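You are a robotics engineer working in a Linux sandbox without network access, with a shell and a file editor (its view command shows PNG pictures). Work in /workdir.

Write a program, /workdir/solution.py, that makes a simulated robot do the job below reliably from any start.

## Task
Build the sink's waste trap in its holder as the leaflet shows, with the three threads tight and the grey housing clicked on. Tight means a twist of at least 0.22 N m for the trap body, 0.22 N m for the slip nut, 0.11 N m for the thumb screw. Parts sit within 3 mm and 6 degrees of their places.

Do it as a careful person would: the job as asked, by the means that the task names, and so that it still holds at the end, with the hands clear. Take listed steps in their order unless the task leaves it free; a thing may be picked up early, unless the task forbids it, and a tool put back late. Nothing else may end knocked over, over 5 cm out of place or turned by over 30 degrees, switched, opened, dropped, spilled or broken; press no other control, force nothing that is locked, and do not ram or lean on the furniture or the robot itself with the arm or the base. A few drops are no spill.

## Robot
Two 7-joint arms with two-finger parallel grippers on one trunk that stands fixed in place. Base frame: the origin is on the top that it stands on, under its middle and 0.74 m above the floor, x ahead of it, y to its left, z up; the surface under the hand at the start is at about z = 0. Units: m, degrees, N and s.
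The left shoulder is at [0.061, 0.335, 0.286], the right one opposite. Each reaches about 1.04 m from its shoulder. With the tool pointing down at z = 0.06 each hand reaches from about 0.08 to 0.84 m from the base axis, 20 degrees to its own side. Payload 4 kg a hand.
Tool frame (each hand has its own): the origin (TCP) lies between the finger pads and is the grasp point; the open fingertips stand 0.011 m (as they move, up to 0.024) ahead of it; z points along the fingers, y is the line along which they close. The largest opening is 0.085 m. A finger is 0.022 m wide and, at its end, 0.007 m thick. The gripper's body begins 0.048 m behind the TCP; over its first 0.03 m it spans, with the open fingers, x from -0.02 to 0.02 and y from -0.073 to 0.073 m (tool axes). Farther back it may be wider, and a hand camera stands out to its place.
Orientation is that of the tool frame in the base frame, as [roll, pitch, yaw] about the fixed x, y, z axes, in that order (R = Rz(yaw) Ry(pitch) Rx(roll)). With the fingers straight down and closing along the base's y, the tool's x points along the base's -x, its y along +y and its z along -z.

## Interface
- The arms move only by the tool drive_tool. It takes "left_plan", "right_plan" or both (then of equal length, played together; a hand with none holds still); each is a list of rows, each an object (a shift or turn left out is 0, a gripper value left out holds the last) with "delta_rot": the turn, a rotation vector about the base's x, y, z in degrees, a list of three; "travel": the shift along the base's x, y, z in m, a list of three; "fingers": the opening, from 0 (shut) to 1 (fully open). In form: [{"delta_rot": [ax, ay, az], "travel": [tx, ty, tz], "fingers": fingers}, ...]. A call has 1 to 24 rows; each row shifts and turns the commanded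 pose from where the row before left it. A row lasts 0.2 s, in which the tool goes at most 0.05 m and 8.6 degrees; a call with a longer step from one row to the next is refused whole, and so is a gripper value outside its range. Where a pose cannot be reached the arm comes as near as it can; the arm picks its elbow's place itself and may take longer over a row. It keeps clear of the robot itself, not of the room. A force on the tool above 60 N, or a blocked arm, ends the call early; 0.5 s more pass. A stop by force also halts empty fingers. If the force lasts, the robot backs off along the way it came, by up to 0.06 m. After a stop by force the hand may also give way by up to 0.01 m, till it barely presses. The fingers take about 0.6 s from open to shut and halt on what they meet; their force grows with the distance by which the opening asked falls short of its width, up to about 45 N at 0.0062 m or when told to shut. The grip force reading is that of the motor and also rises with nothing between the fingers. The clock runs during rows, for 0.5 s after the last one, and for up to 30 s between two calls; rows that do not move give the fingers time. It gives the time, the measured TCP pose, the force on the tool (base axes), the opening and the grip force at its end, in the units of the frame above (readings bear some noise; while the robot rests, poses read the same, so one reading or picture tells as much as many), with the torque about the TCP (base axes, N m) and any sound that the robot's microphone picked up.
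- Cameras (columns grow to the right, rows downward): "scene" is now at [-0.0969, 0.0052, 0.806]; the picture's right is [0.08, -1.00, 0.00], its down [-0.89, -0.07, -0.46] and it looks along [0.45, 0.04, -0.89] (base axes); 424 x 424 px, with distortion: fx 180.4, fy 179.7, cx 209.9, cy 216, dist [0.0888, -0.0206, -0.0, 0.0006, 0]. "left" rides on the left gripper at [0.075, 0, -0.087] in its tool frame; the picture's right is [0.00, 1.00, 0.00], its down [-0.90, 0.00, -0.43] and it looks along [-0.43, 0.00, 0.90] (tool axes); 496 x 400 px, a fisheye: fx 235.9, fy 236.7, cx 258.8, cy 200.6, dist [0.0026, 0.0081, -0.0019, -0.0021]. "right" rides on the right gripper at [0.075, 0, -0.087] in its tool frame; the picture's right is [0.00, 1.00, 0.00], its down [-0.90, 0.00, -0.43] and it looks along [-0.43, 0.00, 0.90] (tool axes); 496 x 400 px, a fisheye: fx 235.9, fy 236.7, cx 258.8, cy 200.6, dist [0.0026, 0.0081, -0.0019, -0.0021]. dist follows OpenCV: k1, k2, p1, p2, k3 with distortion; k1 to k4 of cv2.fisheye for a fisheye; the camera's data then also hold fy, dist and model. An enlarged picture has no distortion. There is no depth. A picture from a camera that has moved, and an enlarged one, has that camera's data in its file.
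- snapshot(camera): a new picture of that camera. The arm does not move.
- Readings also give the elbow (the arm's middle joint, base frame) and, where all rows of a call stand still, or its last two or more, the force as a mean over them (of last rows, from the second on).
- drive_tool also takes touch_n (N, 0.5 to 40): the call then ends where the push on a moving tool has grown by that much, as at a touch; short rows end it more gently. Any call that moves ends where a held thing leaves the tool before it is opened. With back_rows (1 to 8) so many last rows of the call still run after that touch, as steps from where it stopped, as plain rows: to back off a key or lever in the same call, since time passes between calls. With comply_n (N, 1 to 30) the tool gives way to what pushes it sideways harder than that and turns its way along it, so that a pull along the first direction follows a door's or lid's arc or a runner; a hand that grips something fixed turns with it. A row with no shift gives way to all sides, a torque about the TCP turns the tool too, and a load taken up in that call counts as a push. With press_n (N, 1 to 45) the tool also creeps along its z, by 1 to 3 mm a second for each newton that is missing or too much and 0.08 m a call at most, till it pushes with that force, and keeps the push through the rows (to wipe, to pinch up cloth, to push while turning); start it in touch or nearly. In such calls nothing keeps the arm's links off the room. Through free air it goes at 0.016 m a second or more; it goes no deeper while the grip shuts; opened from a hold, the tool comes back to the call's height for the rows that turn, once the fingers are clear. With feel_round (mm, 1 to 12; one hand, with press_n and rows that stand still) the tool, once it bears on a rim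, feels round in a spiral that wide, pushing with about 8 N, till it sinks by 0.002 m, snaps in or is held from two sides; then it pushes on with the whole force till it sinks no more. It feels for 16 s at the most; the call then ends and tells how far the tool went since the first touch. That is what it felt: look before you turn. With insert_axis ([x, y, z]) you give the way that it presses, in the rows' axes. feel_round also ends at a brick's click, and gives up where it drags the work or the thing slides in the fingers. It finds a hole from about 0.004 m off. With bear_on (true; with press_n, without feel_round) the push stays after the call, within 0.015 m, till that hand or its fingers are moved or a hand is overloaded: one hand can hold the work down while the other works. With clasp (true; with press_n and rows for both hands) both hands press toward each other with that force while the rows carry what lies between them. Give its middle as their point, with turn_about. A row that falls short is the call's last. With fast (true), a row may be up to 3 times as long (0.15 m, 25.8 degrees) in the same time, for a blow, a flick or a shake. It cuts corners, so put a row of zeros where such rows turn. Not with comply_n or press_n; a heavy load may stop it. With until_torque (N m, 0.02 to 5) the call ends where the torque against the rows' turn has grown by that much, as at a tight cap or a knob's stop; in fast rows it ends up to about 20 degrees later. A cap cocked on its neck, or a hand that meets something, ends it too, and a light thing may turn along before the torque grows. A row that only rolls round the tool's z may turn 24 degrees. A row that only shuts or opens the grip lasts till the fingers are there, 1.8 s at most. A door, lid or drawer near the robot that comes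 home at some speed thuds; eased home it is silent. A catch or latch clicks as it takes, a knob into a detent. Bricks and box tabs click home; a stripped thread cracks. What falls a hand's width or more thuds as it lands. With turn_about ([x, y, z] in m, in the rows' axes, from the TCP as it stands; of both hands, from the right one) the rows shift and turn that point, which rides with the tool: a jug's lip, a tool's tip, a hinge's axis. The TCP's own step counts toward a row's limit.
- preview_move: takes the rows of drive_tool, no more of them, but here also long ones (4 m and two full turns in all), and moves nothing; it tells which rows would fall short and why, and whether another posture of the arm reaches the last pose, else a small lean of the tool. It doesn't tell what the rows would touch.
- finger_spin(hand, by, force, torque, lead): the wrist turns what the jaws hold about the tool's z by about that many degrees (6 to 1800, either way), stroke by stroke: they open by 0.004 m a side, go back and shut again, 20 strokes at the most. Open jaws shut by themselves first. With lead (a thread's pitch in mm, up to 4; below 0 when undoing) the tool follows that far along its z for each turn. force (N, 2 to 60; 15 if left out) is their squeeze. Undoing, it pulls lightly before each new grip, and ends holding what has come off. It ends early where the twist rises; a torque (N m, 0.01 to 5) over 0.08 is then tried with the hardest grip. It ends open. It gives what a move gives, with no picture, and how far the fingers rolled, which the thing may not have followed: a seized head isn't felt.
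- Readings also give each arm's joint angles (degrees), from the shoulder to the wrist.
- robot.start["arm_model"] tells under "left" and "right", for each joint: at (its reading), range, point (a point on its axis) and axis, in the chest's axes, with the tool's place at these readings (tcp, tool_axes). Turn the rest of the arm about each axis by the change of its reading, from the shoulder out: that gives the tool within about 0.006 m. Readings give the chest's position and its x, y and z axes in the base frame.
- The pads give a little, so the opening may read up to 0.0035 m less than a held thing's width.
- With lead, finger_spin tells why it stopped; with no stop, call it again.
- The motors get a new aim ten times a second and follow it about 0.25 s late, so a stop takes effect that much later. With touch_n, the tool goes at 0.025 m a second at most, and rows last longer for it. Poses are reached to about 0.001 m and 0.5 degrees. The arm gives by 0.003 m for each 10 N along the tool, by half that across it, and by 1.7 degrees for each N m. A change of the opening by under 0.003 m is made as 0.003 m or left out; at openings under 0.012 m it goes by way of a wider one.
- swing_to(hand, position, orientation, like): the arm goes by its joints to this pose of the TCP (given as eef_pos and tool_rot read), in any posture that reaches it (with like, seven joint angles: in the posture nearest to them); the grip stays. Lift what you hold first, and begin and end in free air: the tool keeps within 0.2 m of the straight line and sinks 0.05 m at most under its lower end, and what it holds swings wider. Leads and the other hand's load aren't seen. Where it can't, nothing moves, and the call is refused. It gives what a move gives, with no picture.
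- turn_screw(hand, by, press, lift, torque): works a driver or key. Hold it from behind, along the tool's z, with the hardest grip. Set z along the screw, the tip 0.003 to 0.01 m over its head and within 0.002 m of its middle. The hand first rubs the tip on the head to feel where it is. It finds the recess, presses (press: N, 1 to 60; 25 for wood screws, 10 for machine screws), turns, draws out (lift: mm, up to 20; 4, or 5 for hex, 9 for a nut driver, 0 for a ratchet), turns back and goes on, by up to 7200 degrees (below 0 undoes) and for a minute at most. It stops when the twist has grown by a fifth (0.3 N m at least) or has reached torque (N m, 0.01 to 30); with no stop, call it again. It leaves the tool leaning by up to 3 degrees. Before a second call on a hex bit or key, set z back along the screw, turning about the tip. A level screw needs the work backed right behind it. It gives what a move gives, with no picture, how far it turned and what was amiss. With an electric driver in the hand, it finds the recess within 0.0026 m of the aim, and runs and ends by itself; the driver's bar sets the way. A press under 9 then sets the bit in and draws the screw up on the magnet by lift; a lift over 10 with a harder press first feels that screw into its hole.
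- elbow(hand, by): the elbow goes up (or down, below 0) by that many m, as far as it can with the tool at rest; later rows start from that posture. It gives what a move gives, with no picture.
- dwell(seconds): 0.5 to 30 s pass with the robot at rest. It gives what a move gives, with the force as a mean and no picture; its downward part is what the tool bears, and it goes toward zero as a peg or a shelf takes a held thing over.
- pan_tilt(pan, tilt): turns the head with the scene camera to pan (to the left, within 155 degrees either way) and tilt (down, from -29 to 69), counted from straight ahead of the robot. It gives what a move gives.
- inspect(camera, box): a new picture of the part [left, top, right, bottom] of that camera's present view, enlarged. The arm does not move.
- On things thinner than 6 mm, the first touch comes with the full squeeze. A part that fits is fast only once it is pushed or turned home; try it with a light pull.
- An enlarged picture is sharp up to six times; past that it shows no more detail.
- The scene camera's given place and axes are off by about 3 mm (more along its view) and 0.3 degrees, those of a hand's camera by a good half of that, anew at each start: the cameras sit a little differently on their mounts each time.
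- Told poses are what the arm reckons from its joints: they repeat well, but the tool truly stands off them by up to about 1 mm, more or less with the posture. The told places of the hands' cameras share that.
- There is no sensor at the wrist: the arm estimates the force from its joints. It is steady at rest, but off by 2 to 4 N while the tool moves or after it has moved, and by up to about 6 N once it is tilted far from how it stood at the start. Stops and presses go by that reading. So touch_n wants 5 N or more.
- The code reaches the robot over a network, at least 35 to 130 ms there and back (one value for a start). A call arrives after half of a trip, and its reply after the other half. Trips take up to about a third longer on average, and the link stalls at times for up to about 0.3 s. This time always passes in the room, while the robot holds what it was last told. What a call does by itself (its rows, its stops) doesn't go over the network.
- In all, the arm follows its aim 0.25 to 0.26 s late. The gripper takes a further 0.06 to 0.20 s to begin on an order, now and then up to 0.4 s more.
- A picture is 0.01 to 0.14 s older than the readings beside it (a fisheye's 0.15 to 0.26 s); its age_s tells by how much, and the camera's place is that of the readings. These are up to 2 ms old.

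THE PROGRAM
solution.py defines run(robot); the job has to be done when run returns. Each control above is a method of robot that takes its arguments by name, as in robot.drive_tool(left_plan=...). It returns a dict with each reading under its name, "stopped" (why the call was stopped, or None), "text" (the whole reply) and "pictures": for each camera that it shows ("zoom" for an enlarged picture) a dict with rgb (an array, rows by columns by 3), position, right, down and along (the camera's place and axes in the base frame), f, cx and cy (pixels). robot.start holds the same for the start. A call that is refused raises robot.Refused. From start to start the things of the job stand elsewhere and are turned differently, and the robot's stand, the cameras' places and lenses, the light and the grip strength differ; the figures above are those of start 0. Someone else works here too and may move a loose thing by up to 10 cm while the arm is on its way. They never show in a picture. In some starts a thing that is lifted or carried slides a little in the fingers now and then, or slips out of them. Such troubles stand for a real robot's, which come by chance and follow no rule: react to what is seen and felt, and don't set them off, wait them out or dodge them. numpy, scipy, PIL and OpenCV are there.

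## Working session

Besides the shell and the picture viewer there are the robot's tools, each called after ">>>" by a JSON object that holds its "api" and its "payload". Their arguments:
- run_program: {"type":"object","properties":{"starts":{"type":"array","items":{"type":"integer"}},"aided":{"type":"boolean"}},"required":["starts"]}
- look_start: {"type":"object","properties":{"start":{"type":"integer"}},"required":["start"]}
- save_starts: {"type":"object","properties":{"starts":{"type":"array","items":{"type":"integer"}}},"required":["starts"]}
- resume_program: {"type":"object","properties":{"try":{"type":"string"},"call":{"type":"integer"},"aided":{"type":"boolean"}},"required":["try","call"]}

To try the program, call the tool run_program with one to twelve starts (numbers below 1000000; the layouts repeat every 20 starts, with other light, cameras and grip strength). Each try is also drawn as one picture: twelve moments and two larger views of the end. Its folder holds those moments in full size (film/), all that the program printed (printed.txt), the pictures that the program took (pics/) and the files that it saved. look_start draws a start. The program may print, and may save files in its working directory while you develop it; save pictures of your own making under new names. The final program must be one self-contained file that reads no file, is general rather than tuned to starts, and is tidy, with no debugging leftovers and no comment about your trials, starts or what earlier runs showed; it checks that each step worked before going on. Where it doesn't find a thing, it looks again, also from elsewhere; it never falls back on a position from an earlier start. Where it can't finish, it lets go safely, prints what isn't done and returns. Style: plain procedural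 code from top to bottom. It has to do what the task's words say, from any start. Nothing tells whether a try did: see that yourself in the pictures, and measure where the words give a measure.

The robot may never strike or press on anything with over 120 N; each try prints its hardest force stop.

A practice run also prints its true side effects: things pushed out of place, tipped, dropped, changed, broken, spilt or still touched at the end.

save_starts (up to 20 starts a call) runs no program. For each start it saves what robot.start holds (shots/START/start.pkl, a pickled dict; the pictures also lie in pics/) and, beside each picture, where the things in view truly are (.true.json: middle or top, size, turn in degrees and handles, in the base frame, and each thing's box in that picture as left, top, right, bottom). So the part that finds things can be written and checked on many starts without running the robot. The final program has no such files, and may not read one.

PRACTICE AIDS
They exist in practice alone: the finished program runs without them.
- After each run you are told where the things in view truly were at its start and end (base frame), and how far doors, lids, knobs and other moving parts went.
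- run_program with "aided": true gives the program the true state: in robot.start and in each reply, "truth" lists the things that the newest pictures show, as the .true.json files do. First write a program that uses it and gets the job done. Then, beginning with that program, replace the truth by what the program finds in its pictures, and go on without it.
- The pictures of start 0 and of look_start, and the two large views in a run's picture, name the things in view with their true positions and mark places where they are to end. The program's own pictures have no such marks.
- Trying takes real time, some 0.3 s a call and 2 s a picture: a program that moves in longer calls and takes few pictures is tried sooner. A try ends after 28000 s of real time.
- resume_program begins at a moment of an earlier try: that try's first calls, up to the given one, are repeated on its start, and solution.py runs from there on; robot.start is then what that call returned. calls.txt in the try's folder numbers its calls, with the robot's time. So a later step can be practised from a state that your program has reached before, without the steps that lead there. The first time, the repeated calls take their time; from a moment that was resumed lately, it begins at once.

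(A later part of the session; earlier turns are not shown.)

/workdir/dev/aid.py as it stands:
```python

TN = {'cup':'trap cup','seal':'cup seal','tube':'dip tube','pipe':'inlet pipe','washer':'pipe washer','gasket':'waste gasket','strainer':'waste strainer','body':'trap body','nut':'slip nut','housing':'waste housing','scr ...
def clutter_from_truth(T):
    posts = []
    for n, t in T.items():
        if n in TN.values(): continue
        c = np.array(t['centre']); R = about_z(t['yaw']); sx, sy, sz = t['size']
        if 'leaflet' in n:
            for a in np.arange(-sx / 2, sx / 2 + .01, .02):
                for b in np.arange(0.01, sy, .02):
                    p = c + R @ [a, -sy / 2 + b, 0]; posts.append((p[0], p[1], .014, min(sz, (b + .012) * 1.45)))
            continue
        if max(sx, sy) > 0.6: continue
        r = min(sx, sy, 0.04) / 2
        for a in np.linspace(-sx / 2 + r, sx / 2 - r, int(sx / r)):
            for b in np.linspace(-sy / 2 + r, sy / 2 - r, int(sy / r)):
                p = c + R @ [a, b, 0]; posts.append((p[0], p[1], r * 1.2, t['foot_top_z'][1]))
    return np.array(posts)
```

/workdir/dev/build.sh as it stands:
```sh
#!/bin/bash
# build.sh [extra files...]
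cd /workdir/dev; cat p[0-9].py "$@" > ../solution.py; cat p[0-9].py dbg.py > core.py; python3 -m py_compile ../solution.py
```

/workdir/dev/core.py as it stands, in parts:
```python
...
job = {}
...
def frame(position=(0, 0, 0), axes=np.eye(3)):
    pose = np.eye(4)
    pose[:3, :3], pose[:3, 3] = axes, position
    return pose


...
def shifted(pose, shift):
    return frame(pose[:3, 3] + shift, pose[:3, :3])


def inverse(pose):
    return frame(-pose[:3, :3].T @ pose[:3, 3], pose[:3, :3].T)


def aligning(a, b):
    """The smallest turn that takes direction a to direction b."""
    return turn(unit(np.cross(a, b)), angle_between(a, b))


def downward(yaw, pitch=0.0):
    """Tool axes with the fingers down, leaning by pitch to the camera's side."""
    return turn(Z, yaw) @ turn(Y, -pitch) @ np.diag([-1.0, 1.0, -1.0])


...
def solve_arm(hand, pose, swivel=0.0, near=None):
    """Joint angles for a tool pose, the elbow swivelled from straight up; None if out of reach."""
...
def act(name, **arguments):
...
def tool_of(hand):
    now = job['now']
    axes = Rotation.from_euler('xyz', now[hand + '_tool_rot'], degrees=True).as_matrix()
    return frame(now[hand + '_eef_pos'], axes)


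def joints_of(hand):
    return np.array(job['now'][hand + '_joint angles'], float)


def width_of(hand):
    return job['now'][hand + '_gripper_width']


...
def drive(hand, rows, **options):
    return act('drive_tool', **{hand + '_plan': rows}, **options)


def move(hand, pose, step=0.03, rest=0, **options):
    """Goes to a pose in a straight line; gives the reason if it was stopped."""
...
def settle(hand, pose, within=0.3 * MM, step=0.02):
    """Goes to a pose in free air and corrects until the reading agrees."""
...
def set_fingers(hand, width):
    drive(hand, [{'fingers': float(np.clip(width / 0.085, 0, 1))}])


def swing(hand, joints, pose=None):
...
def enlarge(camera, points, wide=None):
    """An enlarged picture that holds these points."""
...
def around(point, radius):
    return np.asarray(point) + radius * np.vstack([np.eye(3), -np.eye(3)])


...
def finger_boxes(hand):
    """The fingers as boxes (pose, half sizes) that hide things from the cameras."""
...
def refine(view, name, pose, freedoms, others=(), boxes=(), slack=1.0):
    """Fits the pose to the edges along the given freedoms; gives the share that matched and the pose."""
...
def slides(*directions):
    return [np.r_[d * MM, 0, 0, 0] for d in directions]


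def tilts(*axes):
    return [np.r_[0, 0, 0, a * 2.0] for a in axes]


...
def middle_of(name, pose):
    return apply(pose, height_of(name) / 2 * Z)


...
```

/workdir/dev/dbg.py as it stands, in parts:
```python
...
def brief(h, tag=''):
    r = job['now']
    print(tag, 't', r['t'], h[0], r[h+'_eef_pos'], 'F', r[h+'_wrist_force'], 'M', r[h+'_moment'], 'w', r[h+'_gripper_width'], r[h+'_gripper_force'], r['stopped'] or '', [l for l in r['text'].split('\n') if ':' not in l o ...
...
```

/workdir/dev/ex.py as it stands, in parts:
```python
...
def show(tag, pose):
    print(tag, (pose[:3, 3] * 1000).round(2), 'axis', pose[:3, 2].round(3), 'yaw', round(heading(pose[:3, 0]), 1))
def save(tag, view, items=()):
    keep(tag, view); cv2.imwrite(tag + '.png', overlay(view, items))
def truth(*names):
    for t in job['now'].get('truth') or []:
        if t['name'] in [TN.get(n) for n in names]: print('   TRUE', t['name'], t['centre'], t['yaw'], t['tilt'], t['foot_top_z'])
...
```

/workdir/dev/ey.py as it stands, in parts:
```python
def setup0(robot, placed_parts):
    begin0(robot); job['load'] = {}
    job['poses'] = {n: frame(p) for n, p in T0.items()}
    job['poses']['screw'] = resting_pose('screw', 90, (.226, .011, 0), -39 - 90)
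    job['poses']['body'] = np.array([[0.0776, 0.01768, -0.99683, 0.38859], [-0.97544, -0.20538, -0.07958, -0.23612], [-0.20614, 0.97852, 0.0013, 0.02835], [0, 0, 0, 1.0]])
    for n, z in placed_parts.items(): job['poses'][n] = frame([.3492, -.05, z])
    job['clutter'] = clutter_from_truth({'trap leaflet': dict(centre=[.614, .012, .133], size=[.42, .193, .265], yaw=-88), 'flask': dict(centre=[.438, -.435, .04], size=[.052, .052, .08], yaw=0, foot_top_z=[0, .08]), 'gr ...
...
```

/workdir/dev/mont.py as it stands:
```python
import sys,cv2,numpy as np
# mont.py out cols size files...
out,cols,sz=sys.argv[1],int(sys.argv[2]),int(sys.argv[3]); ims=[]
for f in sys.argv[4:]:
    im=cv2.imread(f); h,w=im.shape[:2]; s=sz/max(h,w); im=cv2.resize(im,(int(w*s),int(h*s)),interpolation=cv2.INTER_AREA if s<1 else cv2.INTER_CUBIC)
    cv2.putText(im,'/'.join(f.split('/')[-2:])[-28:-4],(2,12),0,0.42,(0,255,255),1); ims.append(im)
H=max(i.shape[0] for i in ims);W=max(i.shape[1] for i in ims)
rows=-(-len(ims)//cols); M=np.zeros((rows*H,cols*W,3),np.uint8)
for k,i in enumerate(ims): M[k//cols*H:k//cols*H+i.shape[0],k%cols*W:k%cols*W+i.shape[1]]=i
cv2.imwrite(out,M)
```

>>> {"api": "resume_program", "payload": {"try": "017_start0", "call": 169, "aided": true}}

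```text
start 0: the program ran to its end; ended at 371 s after 48 calls; force stops 0; side effects: trap body is still touched; picture: runs/020_start0/film.png
truly, at the start (base frame, m): trap cup middle [0.138, -0.062, 0.031], turned -163.0 degrees; cup seal middle [0.265, 0.089, 0.011], turned -92.0 degrees; dip tube middle [0.24, -0.087, 0.03], turned 105.0 degrees; inlet pipe middle [0.341, 0.14, 0.048], turned -9.0 degrees; pipe washer middle [0.35, 0.086, 0.012], turned -92.0 degrees; waste gasket middle [0.435, 0.083, 0.011], turned -92.0 degrees; waste strainer middle [0.439, -0.132, 0.006], turned 93.0 degrees; trap body middle [0.347, -0.256, 0.025], turned -86.0 degrees; slip nut middle [0.173, 0.11, 0.012], turned 148.0 degrees; waste housing middle [0.451, 0.243, 0.023], turned -177.0 degrees; thumb screw middle [0.226, 0.011, 0.01], turned -39.0 degrees; trap leaflet middle [0.614, 0.012, 0.133], turned -88.0 degrees; seal rest middle [0.35, 0.086, 0.005], turned -92.0 degrees; soap grate middle [0.378, -0.355, 0.007], turned -86.0 degrees; short flask middle [0.438, -0.435, 0.04], turned -90.0 degrees; screw block middle [0.288, 0.265, 0.011], turned -90.0 degrees
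truly, at the end (base frame, m): trap cup middle [0.348, -0.05, 0.043], turned 90.0 degrees; cup seal middle [0.348, -0.05, 0.059], turned -93.0 degrees; inlet pipe middle [0.341, 0.14, 0.048], turned -9.0 degrees; pipe washer middle [0.35, 0.086, 0.012], turned -92.0 degrees; waste gasket middle [0.435, 0.083, 0.011], turned -92.0 degrees; waste strainer middle [0.439, -0.132, 0.006], turned 93.0 degrees; trap body middle [0.356, -0.036, 0.108], turned 60.0 degrees; slip nut middle [0.173, 0.11, 0.012], turned 148.0 degrees; waste housing middle [0.451, 0.243, 0.023], turned -177.0 degrees; thumb screw middle [0.226, 0.011, 0.01], turned -39.0 degrees; seal rest middle [0.35, 0.086, 0.005], turned -92.0 degrees; trap leaflet middle [0.614, 0.012, 0.133], turned -88.0 degrees; soap grate middle [0.378, -0.355, 0.007], turned -86.0 degrees; bamboo tray middle [0.308, 0.75, 0.018], turned -90.0 degrees; black pump head middle [0.265, -0.36, 0.009], turned -90.0 degrees; screw block middle [0.288, 0.265, 0.011], turned -90.0 degrees
y 0.56 [ 268.97 -198.13    0.  ] axis [0. 0. 1.] yaw -0.9
   TRUE trap body [0.286, -0.201, 0.041] -3.0 0 [0.0, 0.082]
refit body 0.71 [ 270.21 -198.88    0.  ] axis [0. 0. 1.] yaw -3.1
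   TRUE trap body [0.286, -0.201, 0.041] -3.0 0 [0.0, 0.082]
grip t 341.1 r [0.2707, -0.199, 0.0861] F [0.7, -1.6, -0.2] M [-0.02, 0.0, 0.18] w 0.0385 43.5  []
lifted t 342.9 r [0.2705, -0.1995, 0.1362] F [0.4, -0.8, -1.1] M [-0.04, -0.03, -0.03] w 0.0385 43.5  []
held body 0.65 in tool [ 1.2  -0.21 87.33] axis [-0.019 -0.001 -1.   ] yaw 119.7
   world [348.7  -49.46 109.07] axis [0.019 0.001 1.   ] yaw 60.3
   TRUE trap body [0.358, -0.036, 0.151] 60.0 0 [0.11, 0.192]
   target cup 0.69 [349.03 -48.38  11.7 ] axis [0. 0. 1.] yaw 0.0
held body 0.67 in tool [ 1.19 -0.51 87.6 ] axis [-0.021  0.001 -1.   ] yaw 119.7
   world [349.55 -49.96  79.29] axis [0.    0.006 1.   ] yaw 60.5
   TRUE trap body [0.358, -0.036, 0.122] 60.0 1 [0.08, 0.163]
   target cup 0.81 [349.14 -48.39  11.7 ] axis [0. 0. 1.] yaw 0.0
[[-0.49538432875345345, 0.8684173272528525, -0.021111905468300312, 0.0011915510047758593], [0.8686007231728158, 0.4955117588346792, 0.0009383817046946134, -0.0005072986431064463], [0.011276104342882846, -0.017872956766427115, -0.9997766785073922, 0.08760471180989157], [0.0, 0.0, 0.0, 1.0]]
  tr0 t 365.2 r [0.3487, -0.0493, 0.1624] F [1.0, -0.2, 0.0] M [0.0, 0.12, 0.27] w 0.0385 43.6  []
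  tr1 t 366.4 r [0.3484, -0.0492, 0.1604] F [1.0, -0.4, 1.1] M [-0.07, 0.12, 0.2] w 0.0385 44.0  []
  tr2 t 367.5 r [0.3488, -0.0497, 0.158] F [-0.7, -0.4, 0.5] M [-0.04, -0.09, 0.36] w 0.0385 43.6  []
  tr3 t 368.7 r [0.3482, -0.0495, 0.1568] F [-0.6, -1.2, 0.2] M [0.01, -0.05, 0.27] w 0.0385 43.6  []
  tr4 t 369.9 r [0.348, -0.0492, 0.1542] F [-1.9, -0.4, 0.9] M [0.06, 0.11, 0.21] w 0.0385 43.9  []
  tr5 t 371.1 r [0.3478, -0.0492, 0.1532] F [-0.1, -0.6, 0.8] M [0.08, -0.02, 0.25] w 0.0385 43.8 stopped in row 3 (right hand): the force on the tool changed by as much as was asked; the commanded pose now lies on the row's line, as far along as the tool got ["stopped in row 3 (right hand): the force on the tool changed by as much as was asked; the commanded pose now lies on the row's line, as far along as the tool got"]
held body 0.67 in tool [ 1.83 -0.64 87.23] axis [-0.032  0.002 -0.999] yaw 119.7
   world [347.65 -49.54  65.94] axis [ 0.013 -0.002  1.   ] yaw 60.4
   TRUE trap body [0.356, -0.036, 0.108] 60.0 0 [0.067, 0.149]
   target cup 0.81 [348.95 -49.08  11.7 ] axis [0. 0. 1.] yaw 0.0
```

```bash
cd /workdir/runs/020_start0 && tail -2 calls.txt && head -12 printed.txt && python3 ../../dev/mont.py /tmp/m.png 3 496 body_turned.png body_stood.png body_pre.png body_hover.png body_hover2.png body_down.png
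```

```text
216 371.1 s drive_tool
217 371.1 s inspect
lifted t 302.8 r [0.2712, -0.2689, 0.0881] F [-0.5, -1.6, -1.1] M [0.33, -0.14, -0.23] w 0.04 44.1  []
0.025
turned t 318.1 r [0.2672, -0.19, 0.1254] F [-1.5, 0.6, -0.2] M [-0.27, -0.34, 0.36] w 0.04 44.3  []
refit body 0.57 [ 269.63 -200.67   39.3 ] axis [0.01  0.003 1.   ] yaw 2.7
   TRUE trap body [0.287, -0.201, 0.082] -1.0 1 [0.04, 0.123]
over t 325.4 r [0.267, -0.1895, 0.0899] F [-2.4, 0.0, -2.2] M [-0.62, -0.41, 0.37] w 0.04 44.0  []
down t 327.1 r [0.2669, -0.1895, 0.0847] F [-2.8, -0.4, -0.9] M [-0.42, -0.39, 0.56] w 0.04 44.0 stopped in row 4 (right hand): the force on the tool changed by as much as was asked; the commanded pose now lies on the row's line, as far along as the tool got ["stopped in row 4 (right hand): the force on the tool changed by as much as was asked; the commanded pose now lies on the row's line, as far along as the tool got"]
refit body 0.56 [ 268.97 -198.13    0.  ] axis [0. 0. 1.] yaw -0.9
   TRUE trap body [0.286, -0.201, 0.041] -3.0 0 [0.0, 0.082]
refit body 0.71 [ 270.21 -198.88    0.  ] axis [0. 0. 1.] yaw -3.1
   TRUE trap body [0.286, -0.201, 0.041] -3.0 0 [0.0, 0.082]
grip t 341.1 r [0.2707, -0.199, 0.0861] F [0.7, -1.6, -0.2] M [-0.02, 0.0, 0.18] w 0.0385 43.5  []
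```

View /tmp/m.png

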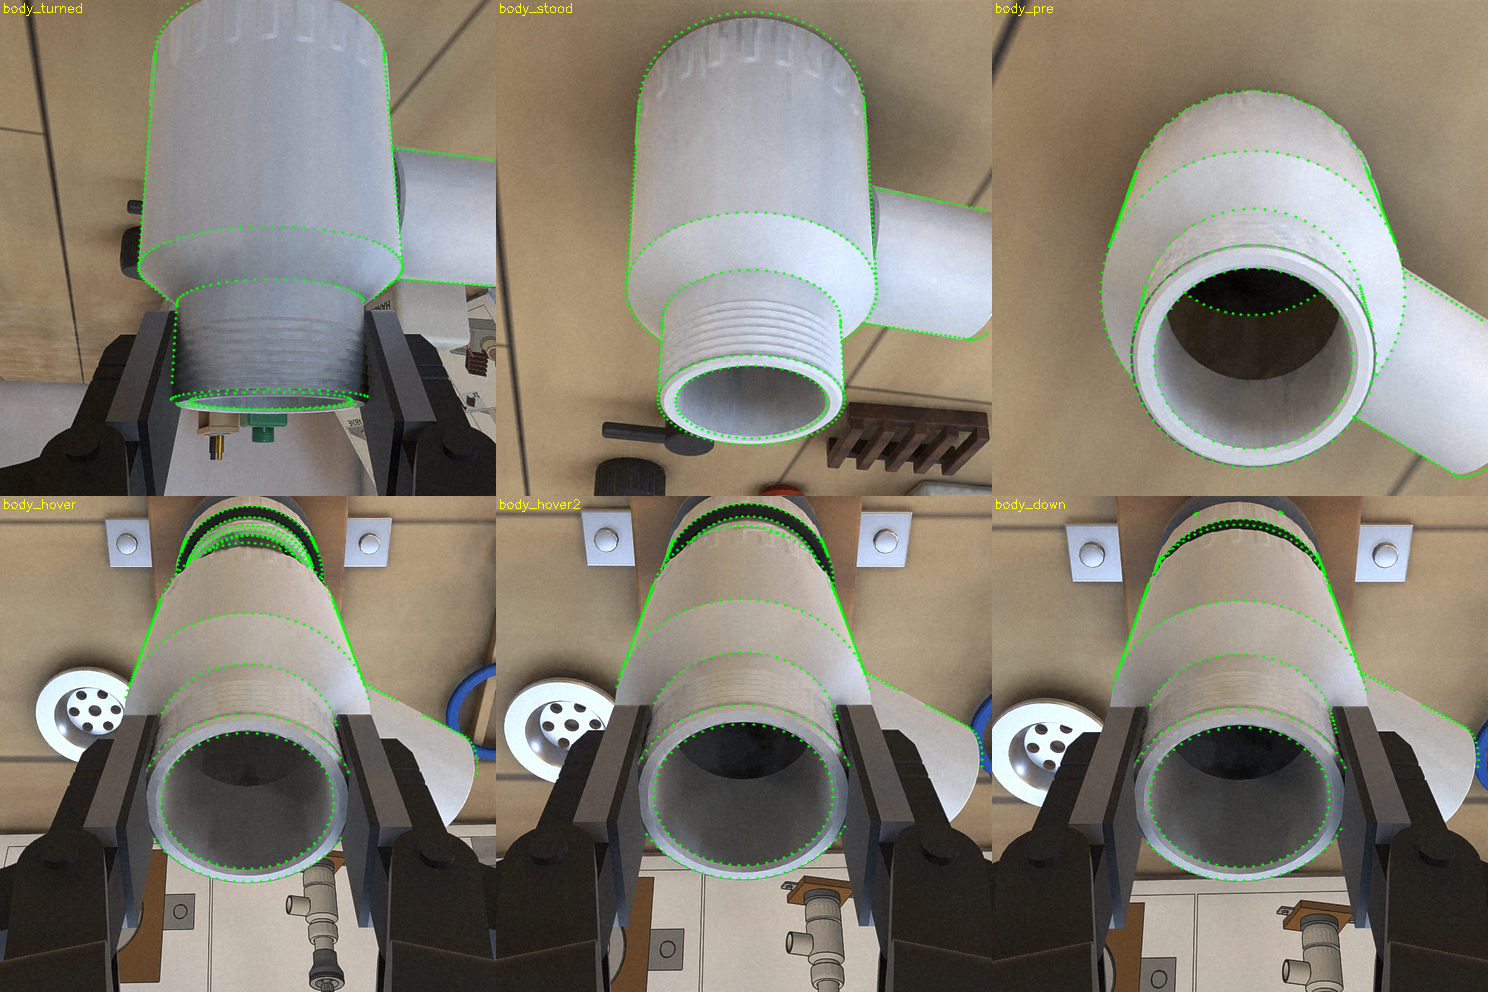

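```bash
cd /workdir/dev && cat > e16.py <<'E'
def run(robot):
    setup0(robot, {'cup': .012, 'seal': .0573, 'tube': .037}); hand = 'right'; name = 'body'
    for k in range(8):
        r = act('finger_spin', hand=hand, by=360 if k else 180, force=20, torque=0.3, lead=2); brief(hand, 'spin'); print(job['now'][hand + '_tool_rot'], [k for k in r if not k.startswith(('left', 'right_'))])
        if k == 0: print(r['text'])
        save(f's{k}', enlarge(hand, around([.349, -.05, .1], .06))); truth('body', 'cup', 'seal')
        if r['stopped']: print(r['text']); break
E
./build.sh dbg.py ex.py aid.py ey.py e16.py
```

```text
(no output)
```

>>> {"api": "resume_program", "payload": {"try": "020_start0", "call": 216, "aided": true}}

```text
start 0: the program ran to its end; ended at 475 s after 8 calls; force stops 0; side effects: none; picture: runs/021_start0/film.png
truly, at the start (base frame, m): trap cup middle [0.138, -0.062, 0.031], turned -163.0 degrees; cup seal middle [0.265, 0.089, 0.011], turned -92.0 degrees; dip tube middle [0.24, -0.087, 0.03], turned 105.0 degrees; inlet pipe middle [0.341, 0.14, 0.048], turned -9.0 degrees; pipe washer middle [0.35, 0.086, 0.012], turned -92.0 degrees; waste gasket middle [0.435, 0.083, 0.011], turned -92.0 degrees; waste strainer middle [0.439, -0.132, 0.006], turned 93.0 degrees; trap body middle [0.347, -0.256, 0.025], turned -86.0 degrees; slip nut middle [0.173, 0.11, 0.012], turned 148.0 degrees; waste housing middle [0.451, 0.243, 0.023], turned -177.0 degrees; thumb screw middle [0.226, 0.011, 0.01], turned -39.0 degrees; trap leaflet middle [0.614, 0.012, 0.133], turned -88.0 degrees; seal rest middle [0.35, 0.086, 0.005], turned -92.0 degrees; soap grate middle [0.378, -0.355, 0.007], turned -86.0 degrees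; short flask middle [0.438, -0.435, 0.04], turned -90.0 degrees; screw block middle [0.288, 0.265, 0.011], turned -90.0 degrees
truly, at the end (base frame, m): trap cup middle [0.348, -0.05, 0.043], turned 88.0 degrees; cup seal middle [0.348, -0.05, 0.059], turned -95.0 degrees; dip tube middle [0.348, -0.05, 0.067], turned 104.0 degrees; inlet pipe middle [0.341, 0.14, 0.048], turned -9.0 degrees; pipe washer middle [0.35, 0.086, 0.012], turned -92.0 degrees; waste gasket middle [0.435, 0.083, 0.011], turned -92.0 degrees; waste strainer middle [0.439, -0.132, 0.006], turned 93.0 degrees; trap body middle [0.361, -0.039, 0.102], turned 39.0 degrees; slip nut middle [0.173, 0.11, 0.012], turned 148.0 degrees; waste housing middle [0.451, 0.243, 0.023], turned -177.0 degrees; thumb screw middle [0.226, 0.011, 0.01], turned -39.0 degrees; seal rest middle [0.35, 0.086, 0.005], turned -92.0 degrees; trap leaflet middle [0.614, 0.012, 0.133], turned -88.0 degrees; soap grate middle [0.378, -0.355, 0.007], turned -86.0 degrees; bamboo tray middle [0.308, 0.75, 0.018], turned -90.0 degrees; black pump head middle [0.265, -0.36, 0.009], turned -90.0 degrees
 TRUE trap body [0.34, -0.064, 0.107] -120.0 0 [0.066, 0.148]
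spin t 404.3 r [0.3457, -0.0492, 0.1516] F [-1.9, -0.5, -0.6] M [-0.01, -0.36, 0.09] w 0.0577 0.1  ['fingers rolled: 360.0', 'strokes: 3']
[-179.9, 1.2, -179.6] ['stopped', 'text', 't', 'chest position', 'chest axes', 'head pan, tilt', 'fingers rolled', 'strokes', 'truth', 'pictures']
   TRUE trap cup [0.348, -0.05, 0.043] 88.0 0 [0.012, 0.074]
   TRUE cup seal [0.348, -0.049, 0.059] -95.0 0 [0.057, 0.061]
   TRUE trap body [0.34, -0.065, 0.105] -119.0 0 [0.064, 0.146]
spin t 437.6 r [0.3458, -0.0489, 0.1511] F [0.1, -1.5, 0.0] M [0.14, -0.13, 0.08] w 0.0577 0.0  ['fingers rolled: 360.0', 'strokes: 3']
[-179.8, 1.4, -179.7] ['stopped', 'text', 't', 'chest position', 'chest axes', 'head pan, tilt', 'fingers rolled', 'strokes', 'truth', 'pictures']
   TRUE trap cup [0.348, -0.05, 0.043] 88.0 0 [0.012, 0.074]
   TRUE cup seal [0.348, -0.05, 0.059] -95.0 0 [0.057, 0.061]
   TRUE trap body [0.34, -0.065, 0.103] -118.0 0 [0.062, 0.144]
spin t 474.4 r [0.3461, -0.0482, 0.1506] F [-0.4, -0.5, 1.5] M [0.06, -0.09, 0.1] w 0.0581 0.1 the twist at the wrist rose to the torque asked for ['fingers rolled: 194.0', 'strokes: 4', 'stopped: the twist at the wrist rose to the torque asked for']
[-179.5, -1.7, -23.5] ['stopped', 'text', 't', 'chest position', 'chest axes', 'head pan, tilt', 'fingers rolled', 'strokes', 'truth', 'pictures']
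   TRUE trap cup [0.348, -0.05, 0.043] 88.0 0 [0.012, 0.074]
   TRUE cup seal [0.348, -0.05, 0.059] -95.0 0 [0.057, 0.061]
   TRUE trap body [0.361, -0.039, 0.102] 39.0 0 [0.061, 0.143]
t: 474.4
left_eef_pos: [0.1573, 0.6941, 0.3095]
left_tool_rot: [179.9, 0.1, 74.8]
left_wrist_force: [-0.7, -2.6, -0.9]
left_mean force: [-0.83, -2.43, -0.81]
left_moment: [0.38, -0.26, -0.25]
left_gripper_width: 0.0159
left_gripper_force: 0.1
left_joint angles: [-70.5, 10.0, 5.7, 95.0, -1.1, 75.1, 1.7]
left_elbow: [0.0791, 0.4009, 0.7001]
right_eef_pos: [0.3461, -0.0482, 0.1506]
right_tool_rot: [-179.5, -1.7, -23.5]
right_wrist_force: [-0.4, -0.5, 1.5]
right_mean force: [-0.47, -0.62, 1.53]
right_moment: [0.06, -0.09, 0.1]
right_gripper_width: 0.0581
right_gripper_force: 0.1
right_joint angles: [70.0, 25.1, 33.6, 110.5, -16.6, 48.1, -51.5]
right_elbow: [0.1281, -0.1618, 0.665]
chest position: [0.0, 0.0002, 0.2857]
chest axes: [[1.0, 0.0, 0.0], [0.0, 1.0, 0.0], [0.0, 0.0, 1.0]]
head pan, tilt: [4.7, 62.9]
fingers rolled: 194.0
strokes: 4
stopped: the twist at the wrist rose to the torque asked for
```

```bash
cd /workdir/dev && tail -2 ../runs/021_start0/calls.txt; cat > e17.py <<'E'
def run(robot):
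    setup0(robot, {'cup': .012, 'seal': .0573, 'tube': .037}); hand = 'right'; name = 'body'
    p = tool_of(hand); settle(hand, frame([.3487, -.0492, .1475], aligning(p[:3, 2], -Z) @ p[:3, :3]))
    for tq in (0.3, 0.4, 0.5, 0.7, 1.0, 1.4, 2.0):
        r = act('finger_spin', hand=hand, by=120, force=20, torque=tq, lead=2); brief(hand, f'spin {tq}')
        enlarge(hand, around([.349, -.05, .1], .06)); truth('body', 'cup')
E
./build.sh dbg.py ex.py aid.py ey.py e17.py
```

```text
223 474.4 s finger_spin
224 474.5 s inspect
```

>>> {"api": "resume_program", "payload": {"try": "021_start0", "call": 223, "aided": true}}

```text
start 0: the program ran to its end; ended at 589 s after 19 calls; force stops 0; side effects: none; picture: runs/022_start0/film.png
truly, at the start (base frame, m): trap cup middle [0.138, -0.062, 0.031], turned -163.0 degrees; cup seal middle [0.265, 0.089, 0.011], turned -92.0 degrees; dip tube middle [0.24, -0.087, 0.03], turned 105.0 degrees; inlet pipe middle [0.341, 0.14, 0.048], turned -9.0 degrees; pipe washer middle [0.35, 0.086, 0.012], turned -92.0 degrees; waste gasket middle [0.435, 0.083, 0.011], turned -92.0 degrees; waste strainer middle [0.439, -0.132, 0.006], turned 93.0 degrees; trap body middle [0.347, -0.256, 0.025], turned -86.0 degrees; slip nut middle [0.173, 0.11, 0.012], turned 148.0 degrees; waste housing middle [0.451, 0.243, 0.023], turned -177.0 degrees; thumb screw middle [0.226, 0.011, 0.01], turned -39.0 degrees; trap leaflet middle [0.614, 0.012, 0.133], turned -88.0 degrees; seal rest middle [0.35, 0.086, 0.005], turned -92.0 degrees; soap grate middle [0.378, -0.355, 0.007], turned -86.0 degrees; short flask middle [0.438, -0.435, 0.04], turned -90.0 degrees; screw block middle [0.288, 0.265, 0.011], turned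 -90.0 degrees
truly, at the end (base frame, m): trap cup middle [0.348, -0.05, 0.043], turned 87.0 degrees; cup seal middle [0.348, -0.05, 0.059], turned -96.0 degrees; dip tube middle [0.348, -0.05, 0.067], turned 102.0 degrees; inlet pipe middle [0.341, 0.14, 0.048], turned -9.0 degrees; pipe washer middle [0.35, 0.086, 0.012], turned -92.0 degrees; waste gasket middle [0.435, 0.083, 0.011], turned -92.0 degrees; waste strainer middle [0.439, -0.132, 0.006], turned 93.0 degrees; trap body middle [0.362, -0.04, 0.102], turned 36.0 degrees; slip nut middle [0.173, 0.11, 0.012], turned 148.0 degrees; waste housing middle [0.451, 0.243, 0.023], turned -177.0 degrees; thumb screw middle [0.226, 0.011, 0.01], turned -39.0 degrees; seal rest middle [0.35, 0.086, 0.005], turned -92.0 degrees; trap leaflet middle [0.614, 0.012, 0.133], turned -88.0 degrees; soap grate middle [0.378, -0.355, 0.007], turned -86.0 degrees; bamboo tray middle [0.308, 0.75, 0.018], turned -90.0 degrees; black pump head middle [0.265, -0.36, 0.009], turned -90.0 degrees
spin 0.3 t 493.2 r [0.3487, -0.0494, 0.1472] F [-1.7, -1.6, -0.6] M [0.15, -0.33, 0.11] w 0.0577 0.0 the twist at the wrist rose to the torque asked for ['fingers rolled: 2.0', 'strokes: 2', 'stopped: the twist at the wrist rose to the torque asked for']
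   TRUE trap cup [0.348, -0.05, 0.043] 89.0 0 [0.012, 0.074]
   TRUE trap body [0.361, -0.039, 0.102] 40.0 0 [0.061, 0.143]
spin 0.4 t 505.4 r [0.3488, -0.0492, 0.1472] F [-0.9, -1.1, 1.0] M [0.07, -0.27, 0.02] w 0.0585 0.0 the twist at the wrist rose to the torque asked for ['fingers rolled: 2.0', 'strokes: 2', 'stopped: the twist at the wrist rose to the torque asked for']
   TRUE trap cup [0.348, -0.05, 0.043] 90.0 0 [0.012, 0.074]
   TRUE trap body [0.361, -0.039, 0.102] 42.0 0 [0.061, 0.143]
spin 0.5 t 517.8 r [0.3487, -0.0494, 0.1475] F [-0.4, -1.6, -0.7] M [0.15, -0.19, 0.06] w 0.0592 0.0 the twist at the wrist rose to the torque asked for ['fingers rolled: 12.0', 'strokes: 2', 'stopped: the twist at the wrist rose to the torque asked for']
   TRUE trap cup [0.348, -0.05, 0.043] 88.0 0 [0.012, 0.074]
   TRUE trap body [0.361, -0.04, 0.102] 37.0 0 [0.061, 0.143]
spin 0.7 t 531.7 r [0.3485, -0.0486, 0.1472] F [0.9, -1.9, 0.0] M [0.25, -0.06, 0.13] w 0.0581 0.1 the twist at the wrist rose to the torque asked for ['fingers rolled: 29.0', 'strokes: 2', 'stopped: the twist at the wrist rose to the torque asked for']
   TRUE trap cup [0.348, -0.05, 0.043] 89.0 0 [0.012, 0.074]
   TRUE trap body [0.361, -0.04, 0.102] 39.0 0 [0.061, 0.143]
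spin 1.0 t 551.3 r [0.3496, -0.049, 0.1474] F [-0.5, -2.5, -0.3] M [0.18, -0.09, 0.14] w 0.0588 0.0  ['fingers rolled: 120.0', 'strokes: 3']
   TRUE trap cup [0.348, -0.05, 0.043] 87.0 0 [0.012, 0.074]
   TRUE trap body [0.362, -0.04, 0.102] 36.0 0 [0.061, 0.143]
spin 1.4 t 570.1 r [0.3487, -0.0494, 0.1474] F [-0.3, -1.4, -1.6] M [0.17, -0.16, 0.23] w 0.0588 0.1  ['fingers rolled: 120.0', 'strokes: 2']
   TRUE trap cup [0.348, -0.05, 0.043] 87.0 0 [0.012, 0.074]
   TRUE trap body [0.362, -0.04, 0.102] 36.0 0 [0.061, 0.143]
spin 2.0 t 588.4 r [0.3492, -0.0495, 0.1469] F [-0.3, -0.4, -0.3] M [0.01, -0.2, 0.19] w 0.0581 0.0  ['fingers rolled: 120.0', 'strokes: 2']
   TRUE trap cup [0.348, -0.05, 0.043] 87.0 0 [0.012, 0.074]
   TRUE trap body [0.362, -0.04, 0.102] 36.0 0 [0.061, 0.143]
```

```bash
cd /workdir/dev && cat > e18.py <<'E'
def run(robot):
    setup0(robot, {'cup': .012, 'seal': .0573, 'tube': .037}); hand = 'right'; name = 'body'
    p = tool_of(hand); move(hand, shifted(p, 0.012 * Z), 0.003, rest=2); brief(hand)
    q = frame([.3490, -.0493, .165], downward(-129)); settle(hand, q); brief(hand)
    enlarge(hand, around([.349, -.05, .1], .06)); truth('body', 'cup')
    move(hand, shifted(q, -0.02 * Z), 0.002, touch_n=6); brief(hand)
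    enlarge(hand, around([.349, -.05, .1], .06)); truth('body', 'cup')
    set_fingers(hand, 0.05); settle(hand, frame([.3490, -.0493, .153], downward(-20)))
    enlarge(hand, around([.349, -.05, .1], .06)); truth('body', 'cup')
    r = act('finger_spin', hand=hand, by=1500, force=20, torque=0.45, lead=2); brief(hand, 'spin')
    enlarge(hand, around([.349, -.05, .1], .06)); truth('body', 'cup')
E
./build.sh dbg.py ex.py aid.py ey.py e18.py
```

```text
(no output)
```

>>> {"api": "resume_program", "payload": {"try": "020_start0", "call": 216, "aided": true}}

```text
start 0: the program ran to its end; ended at 463 s after 18 calls; force stops 0; side effects: none; picture: runs/023_start0/film.png
truly, at the start (base frame, m): trap cup middle [0.138, -0.062, 0.031], turned -163.0 degrees; cup seal middle [0.265, 0.089, 0.011], turned -92.0 degrees; dip tube middle [0.24, -0.087, 0.03], turned 105.0 degrees; inlet pipe middle [0.341, 0.14, 0.048], turned -9.0 degrees; pipe washer middle [0.35, 0.086, 0.012], turned -92.0 degrees; waste gasket middle [0.435, 0.083, 0.011], turned -92.0 degrees; waste strainer middle [0.439, -0.132, 0.006], turned 93.0 degrees; trap body middle [0.347, -0.256, 0.025], turned -86.0 degrees; slip nut middle [0.173, 0.11, 0.012], turned 148.0 degrees; waste housing middle [0.451, 0.243, 0.023], turned -177.0 degrees; thumb screw middle [0.226, 0.011, 0.01], turned -39.0 degrees; trap leaflet middle [0.614, 0.012, 0.133], turned -88.0 degrees; seal rest middle [0.35, 0.086, 0.005], turned -92.0 degrees; soap grate middle [0.378, -0.355, 0.007], turned -86.0 degrees; short flask middle [0.438, -0.435, 0.04], turned -90.0 degrees; screw block middle [0.288, 0.265, 0.011], turned -90.0 degrees
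truly, at the end (base frame, m): trap cup middle [0.348, -0.05, 0.043], turned -33.0 degrees; cup seal middle [0.349, -0.05, 0.059], turned 146.0 degrees; dip tube middle [0.348, -0.05, 0.067], turned -7.0 degrees; inlet pipe middle [0.341, 0.14, 0.048], turned -9.0 degrees; pipe washer middle [0.35, 0.086, 0.012], turned -92.0 degrees; waste gasket middle [0.435, 0.083, 0.011], turned -92.0 degrees; waste strainer middle [0.439, -0.132, 0.006], turned 93.0 degrees; trap body middle [0.365, -0.053, 0.102], turned -9.0 degrees; slip nut middle [0.173, 0.11, 0.012], turned 148.0 degrees; waste housing middle [0.451, 0.243, 0.023], turned -177.0 degrees; thumb screw middle [0.226, 0.011, 0.01], turned -39.0 degrees; seal rest middle [0.35, 0.086, 0.005], turned -92.0 degrees; trap leaflet middle [0.614, 0.012, 0.133], turned -88.0 degrees; soap grate middle [0.378, -0.355, 0.007], turned -86.0 degrees; bamboo tray middle [0.308, 0.75, 0.018], turned -90.0 degrees; black pump head middle [0.265, -0.36, 0.009], turned -90.0 degrees
 t 373.1 r [0.3473, -0.0492, 0.1647] F [-0.6, -0.4, -1.9] M [-0.13, -0.18, 0.0] w 0.0385 43.7  []
 t 383.5 r [0.3489, -0.0495, 0.1649] F [-0.4, 0.1, -1.6] M [-0.04, -0.16, 0.08] w 0.0385 43.6  []
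   TRUE trap cup [0.349, -0.05, 0.055] -39.0 0 [0.024, 0.086]
   TRUE trap body [0.355, -0.066, 0.12] -69.0 0 [0.079, 0.161]
 t 385.0 r [0.3484, -0.0491, 0.1629] F [-0.9, -0.9, -0.4] M [0.05, 0.03, 0.15] w 0.0385 43.8 stopped in row 4 (right hand): the force on the tool changed by as much as was asked; the commanded pose now lies on the row's line, as far along as the tool got ["stopped in row 4 (right hand): the force on the tool changed by as much as was asked; the commanded pose now lies on the row's line, as far along as the tool got"]
   TRUE trap cup [0.348, -0.05, 0.053] -39.0 0 [0.021, 0.084]
   TRUE trap body [0.354, -0.066, 0.118] -69.0 0 [0.076, 0.159]
   TRUE trap cup [0.348, -0.049, 0.043] -30.0 0 [0.012, 0.074]
   TRUE trap body [0.356, -0.064, 0.108] -60.0 0 [0.067, 0.149]
spin t 462.5 r [0.3483, -0.0482, 0.1492] F [-1.6, -0.6, 0.4] M [-0.04, -0.29, 0.01] w 0.0585 0.1  ['fingers rolled: 1030.0', 'strokes: 6']
   TRUE trap cup [0.348, -0.05, 0.043] -33.0 0 [0.012, 0.074]
   TRUE trap body [0.365, -0.053, 0.102] -9.0 0 [0.061, 0.143]
```

```bash
cd /workdir/dev && tail -22 ../runs/020_start0/calls.txt; cat > e18.py <<'E'
def run(robot):
    setup0(robot, {'cup': .012, 'seal': .0573, 'tube': .037}); hand = 'right'; name = 'body'
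    brief(hand)
    q = frame([.3490, -.0493, .165], downward(-129)); settle(hand, q); brief(hand)
    enlarge(hand, around([.349, -.05, .1], .06)); truth('body', 'cup')
    move(hand, shifted(q, -0.02 * Z), 0.002, touch_n=6); brief(hand)
    enlarge(hand, around([.349, -.05, .1], .06)); truth('body', 'cup')
    set_fingers(hand, 0.05); settle(hand, frame([.3490, -.0493, .153], downward(-20)))
    enlarge(hand, around([.349, -.05, .1], .06)); truth('body', 'cup')
    for k in range(3):
        r = act('finger_spin', hand=hand, by=1500, force=20, torque=0.45, lead=2); brief(hand, 'spin')
        enlarge(hand, around([.349, -.05, .1], .06)); truth('body', 'cup')
        if r['stopped']: break
E
./build.sh dbg.py ex.py aid.py ey.py e18.py
```

```text
196 347.4 s swing_to
197 348.4 s swing_to
198 349.6 s drive_tool
199 349.7 s inspect
200 351.4 s drive_tool
201 352.8 s drive_tool
202 354.1 s drive_tool
203 355.5 s drive_tool
204 356.9 s drive_tool
205 357.0 s inspect
206 358.5 s drive_tool
207 359.9 s drive_tool
208 361.3 s drive_tool
209 362.6 s drive_tool
210 364.0 s drive_tool
211 365.2 s drive_tool
212 366.4 s drive_tool
213 367.5 s drive_tool
214 368.7 s drive_tool
215 369.9 s drive_tool
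216 371.1 s drive_tool
217 371.1 s inspect
```

>>> {"api": "resume_program", "payload": {"try": "020_start0", "call": 210, "aided": true}}

```text
start 0: the program ran to its end; ended at 386 s after 14 calls; force stops 0; side effects: tidy short head was pushed out of place; picture: runs/024_start0/film.png
truly, at the start (base frame, m): trap cup middle [0.138, -0.062, 0.031], turned -163.0 degrees; cup seal middle [0.265, 0.089, 0.011], turned -92.0 degrees; dip tube middle [0.24, -0.087, 0.03], turned 105.0 degrees; inlet pipe middle [0.341, 0.14, 0.048], turned -9.0 degrees; pipe washer middle [0.35, 0.086, 0.012], turned -92.0 degrees; waste gasket middle [0.435, 0.083, 0.011], turned -92.0 degrees; waste strainer middle [0.439, -0.132, 0.006], turned 93.0 degrees; trap body middle [0.347, -0.256, 0.025], turned -86.0 degrees; slip nut middle [0.173, 0.11, 0.012], turned 148.0 degrees; waste housing middle [0.451, 0.243, 0.023], turned -177.0 degrees; thumb screw middle [0.226, 0.011, 0.01], turned -39.0 degrees; trap leaflet middle [0.614, 0.012, 0.133], turned -88.0 degrees; seal rest middle [0.35, 0.086, 0.005], turned -92.0 degrees; soap grate middle [0.378, -0.355, 0.007], turned -86.0 degrees; short flask middle [0.438, -0.435, 0.04], turned -90.0 degrees; screw block middle [0.288, 0.265, 0.011], turned -90.0 degrees
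truly, at the end (base frame, m): trap cup middle [0.349, -0.05, 0.043], turned 90.0 degrees; cup seal middle [0.348, -0.049, 0.059], turned -93.0 degrees; dip tube middle [0.349, -0.05, 0.067], turned 105.0 degrees; inlet pipe middle [0.341, 0.14, 0.048], turned -9.0 degrees; pipe washer middle [0.35, 0.086, 0.012], turned -92.0 degrees; waste gasket middle [0.435, 0.083, 0.011], turned -92.0 degrees; waste strainer middle [0.439, -0.132, 0.006], turned 93.0 degrees; trap body middle [0.248, -0.34, 0.025], turned -12.0 degrees; slip nut middle [0.173, 0.11, 0.012], turned 148.0 degrees; waste housing middle [0.451, 0.243, 0.023], turned -177.0 degrees; thumb screw middle [0.226, 0.011, 0.01], turned -39.0 degrees; seal rest middle [0.35, 0.086, 0.005], turned -92.0 degrees; trap leaflet middle [0.614, 0.012, 0.133], turned -88.0 degrees; soap grate middle [0.378, -0.355, 0.007], turned -86.0 degrees; bamboo tray middle [0.308, 0.75, 0.018], turned -90.0 degrees; black pump head middle [0.299, -0.37, 0.009], turned -13.0 degrees
 t 363.2 r [0.3484, -0.049, 0.1641] F [-1.5, -2.3, -0.6] M [0.21, -0.27, 0.2] w 0.0318 0.1  []
 t 373.7 r [0.349, -0.0495, 0.1647] F [-0.3, -2.6, -0.2] M [0.27, -0.04, -0.02] w 0.0318 0.0  []
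   TRUE trap cup [0.349, -0.05, 0.043] 90.0 0 [0.012, 0.074]
   TRUE trap body [0.248, -0.34, 0.025] -12.0 90 [-0.012, 0.062]
 t 376.4 r [0.3492, -0.049, 0.1444] F [0.2, -1.5, 0.9] M [0.18, -0.03, 0.11] w 0.0318 0.0  []
   TRUE trap cup [0.349, -0.05, 0.043] 90.0 0 [0.012, 0.074]
   TRUE trap body [0.248, -0.34, 0.025] -12.0 90 [-0.012, 0.062]
   TRUE trap cup [0.349, -0.05, 0.043] 90.0 0 [0.012, 0.074]
   TRUE trap body [0.248, -0.34, 0.025] -12.0 90 [-0.012, 0.062]
spin t 386.1 r [0.3492, -0.0492, 0.1533] F [-1.3, -1.0, 0.4] M [0.09, -0.26, 0.06] w 0.0 36.3 the jaws are shut, and hold nothing ['fingers rolled: 0.0', 'strokes: 0', 'stopped: the jaws are shut, and hold nothing']
   TRUE trap cup [0.349, -0.05, 0.043] 90.0 0 [0.012, 0.074]
   TRUE trap body [0.248, -0.34, 0.025] -12.0 90 [-0.012, 0.062]
```

```bash
cd /workdir/runs/024_start0 && ls film; sed -n 160,215p calls.txt | tr '\n' ';'; echo; sed -n 160,215p ../020_start0/calls.txt | tr '\n' ';'
```

```text
00_298s.png
01_298s.png
02_315s.png
03_315s.png
04_334s.png
05_334s.png
06_352s.png
07_352s.png
08_371s.png
09_371s.png
10_386s.png
11_386s.png
160 288.2 s swing_to;161 289.3 s swing_to;162 290.4 s drive_tool;163 290.5 s inspect;164 292.6 s drive_tool;165 294.0 s drive_tool;166 295.4 s drive_tool;167 296.8 s drive_tool;168 298.1 s drive_tool;169 299.9 s drive_tool;170 301.1 s drive_tool;171 302.8 s drive_tool;172 304.6 s swing_to;173 307.3 s swing_to;174 310.0 s swing_to;175 314.6 s swing_to;176 316.9 s swing_to;177 318.1 s drive_tool;178 318.1 s inspect;179 319.9 s drive_tool;180 321.2 s drive_tool;181 322.6 s drive_tool;182 324.0 s drive_tool;183 325.4 s drive_tool;184 326.7 s drive_tool;185 327.9 s drive_tool;186 329.7 s drive_tool;187 329.8 s inspect;188 334.4 s swing_to;189 335.6 s drive_tool;190 335.6 s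 inspect;191 337.8 s drive_tool;192 339.1 s drive_tool;193 340.3 s drive_tool;194 342.1 s drive_tool;195 343.3 s swing_to;196 346.6 s swing_to;197 347.6 s swing_to;198 348.8 s drive_tool;199 348.9 s inspect;200 350.6 s drive_tool;201 352.0 s drive_tool;202 353.4 s drive_tool;203 354.8 s drive_tool;204 356.1 s drive_tool;205 356.2 s inspect;206 357.8 s drive_tool;207 359.1 s drive_tool;208 360.5 s drive_tool;209 361.9 s drive_tool;210 363.2 s drive_tool;211 368.2 s drive_tool;212 369.6 s drive_tool;213 370.9 s drive_tool;214 372.3 s drive_tool;215 373.7 s drive_tool;
160 288.2 s swing_to;161 289.3 s swing_to;162 290.4 s drive_tool;163 290.5 s inspect;164 292.6 s drive_tool;165 294.0 s drive_tool;166 295.4 s drive_tool;167 296.8 s drive_tool;168 298.1 s drive_tool;169 299.9 s drive_tool;170 301.1 s drive_tool;171 302.8 s drive_tool;172 304.4 s swing_to;173 307.0 s swing_to;174 309.7 s swing_to;175 314.6 s swing_to;176 317.0 s swing_to;177 318.1 s drive_tool;178 318.2 s inspect;179 320.0 s drive_tool;180 321.3 s drive_tool;181 322.7 s drive_tool;182 324.1 s drive_tool;183 325.4 s drive_tool;184 327.1 s drive_tool;185 328.3 s drive_tool;186 330.0 s drive_tool;187 330.1 s inspect;188 334.8 s swing_to;189 335.9 s drive_tool;190 336.0 s inspect;191 338.1 s drive_tool;192 339.5 s drive_tool;193 341.1 s drive_tool;194 342.9 s drive_tool;195 344.1 s swing_to;196 347.4 s swing_to;197 348.4 s swing_to;198 349.6 s drive_tool;199 349.7 s inspect;200 351.4 s drive_tool;201 352.8 s drive_tool;202 354.1 s drive_tool;203 355.5 s drive_tool;204 356.9 s drive_tool;205 357.0 s inspect;206 358.5 s drive_tool;207 359.9 s drive_tool;208 361.3 s drive_tool;209 362.6 s drive_tool;210 364.0 s drive_tool;211 365.2 s drive_tool;212 366.4 s drive_tool;213 367.5 s drive_tool;214 368.7 s drive_tool;215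 369.9 s drive_tool;
```

View /workdir/runs/024_start0/film.png

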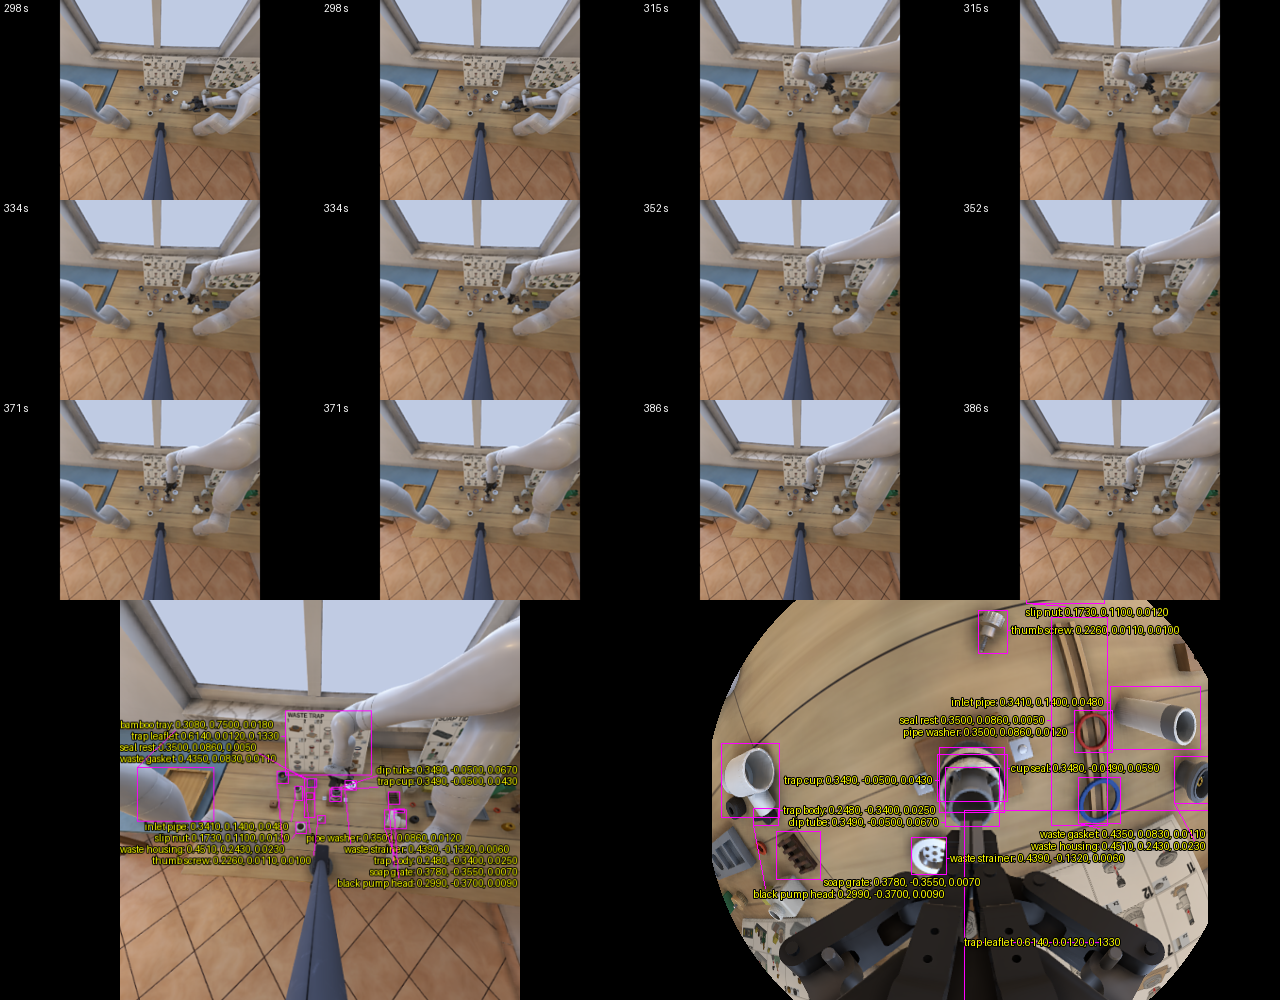

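```bash
cd /workdir/dev && cat > e19.py <<'E'
def run(robot):
    setup0(robot, {'cup': .012, 'seal': .0573, 'tube': .037}); hand = 'right'; name = 'body'
    pose = np.array([[0.97846, 0.20613, 0.006, 0.2715], [0.006, 0.00232, -0.99994, -0.18327], [-0.20614, 0.97852, 0, 0.0284], [0, 0, 0, 1.0]])
    held = inverse(tool_of(hand)) @ pose; job['load'][hand] = name, held
    print(move(hand, shifted(tool_of(hand), 0.03 * Z), 0.015, rest=2))
    p0 = tool_of(hand)
    for k in range(14):
        if k < 6: st = move(hand, shifted(p0, [0.02, 0.03, 0.03] if k % 2 == 0 else [0, 0, 0]), 0.04, rest=2)
        else:
            tg = shifted(p0, [0.02, 0.05, 0.04] if k % 2 == 0 else [0, 0, 0]); st = None
            try: swing(hand, solve_arm(hand, tg, near=joints_of(hand)), tg); drive(hand, [{}] * 2)
            except Setback as e: st = e
        brief(hand, f'{k} {st}')
        v = enlarge(hand, around(middle_of(name, tool_of(hand) @ held), .055))
        q, p = refine(v, name, tool_of(hand) @ held, slides(X, Y, Z) + tilts(X, Y, Z), (), finger_boxes(hand), 2); show(f'   {q:.2f}', inverse(tool_of(hand)) @ p); truth(name)
        if width_of(hand) < 0.035: break
        held = inverse(tool_of(hand)) @ p
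E
./build.sh dbg.py ex.py aid.py ey.py e19.py
```

```text
(no output)
```

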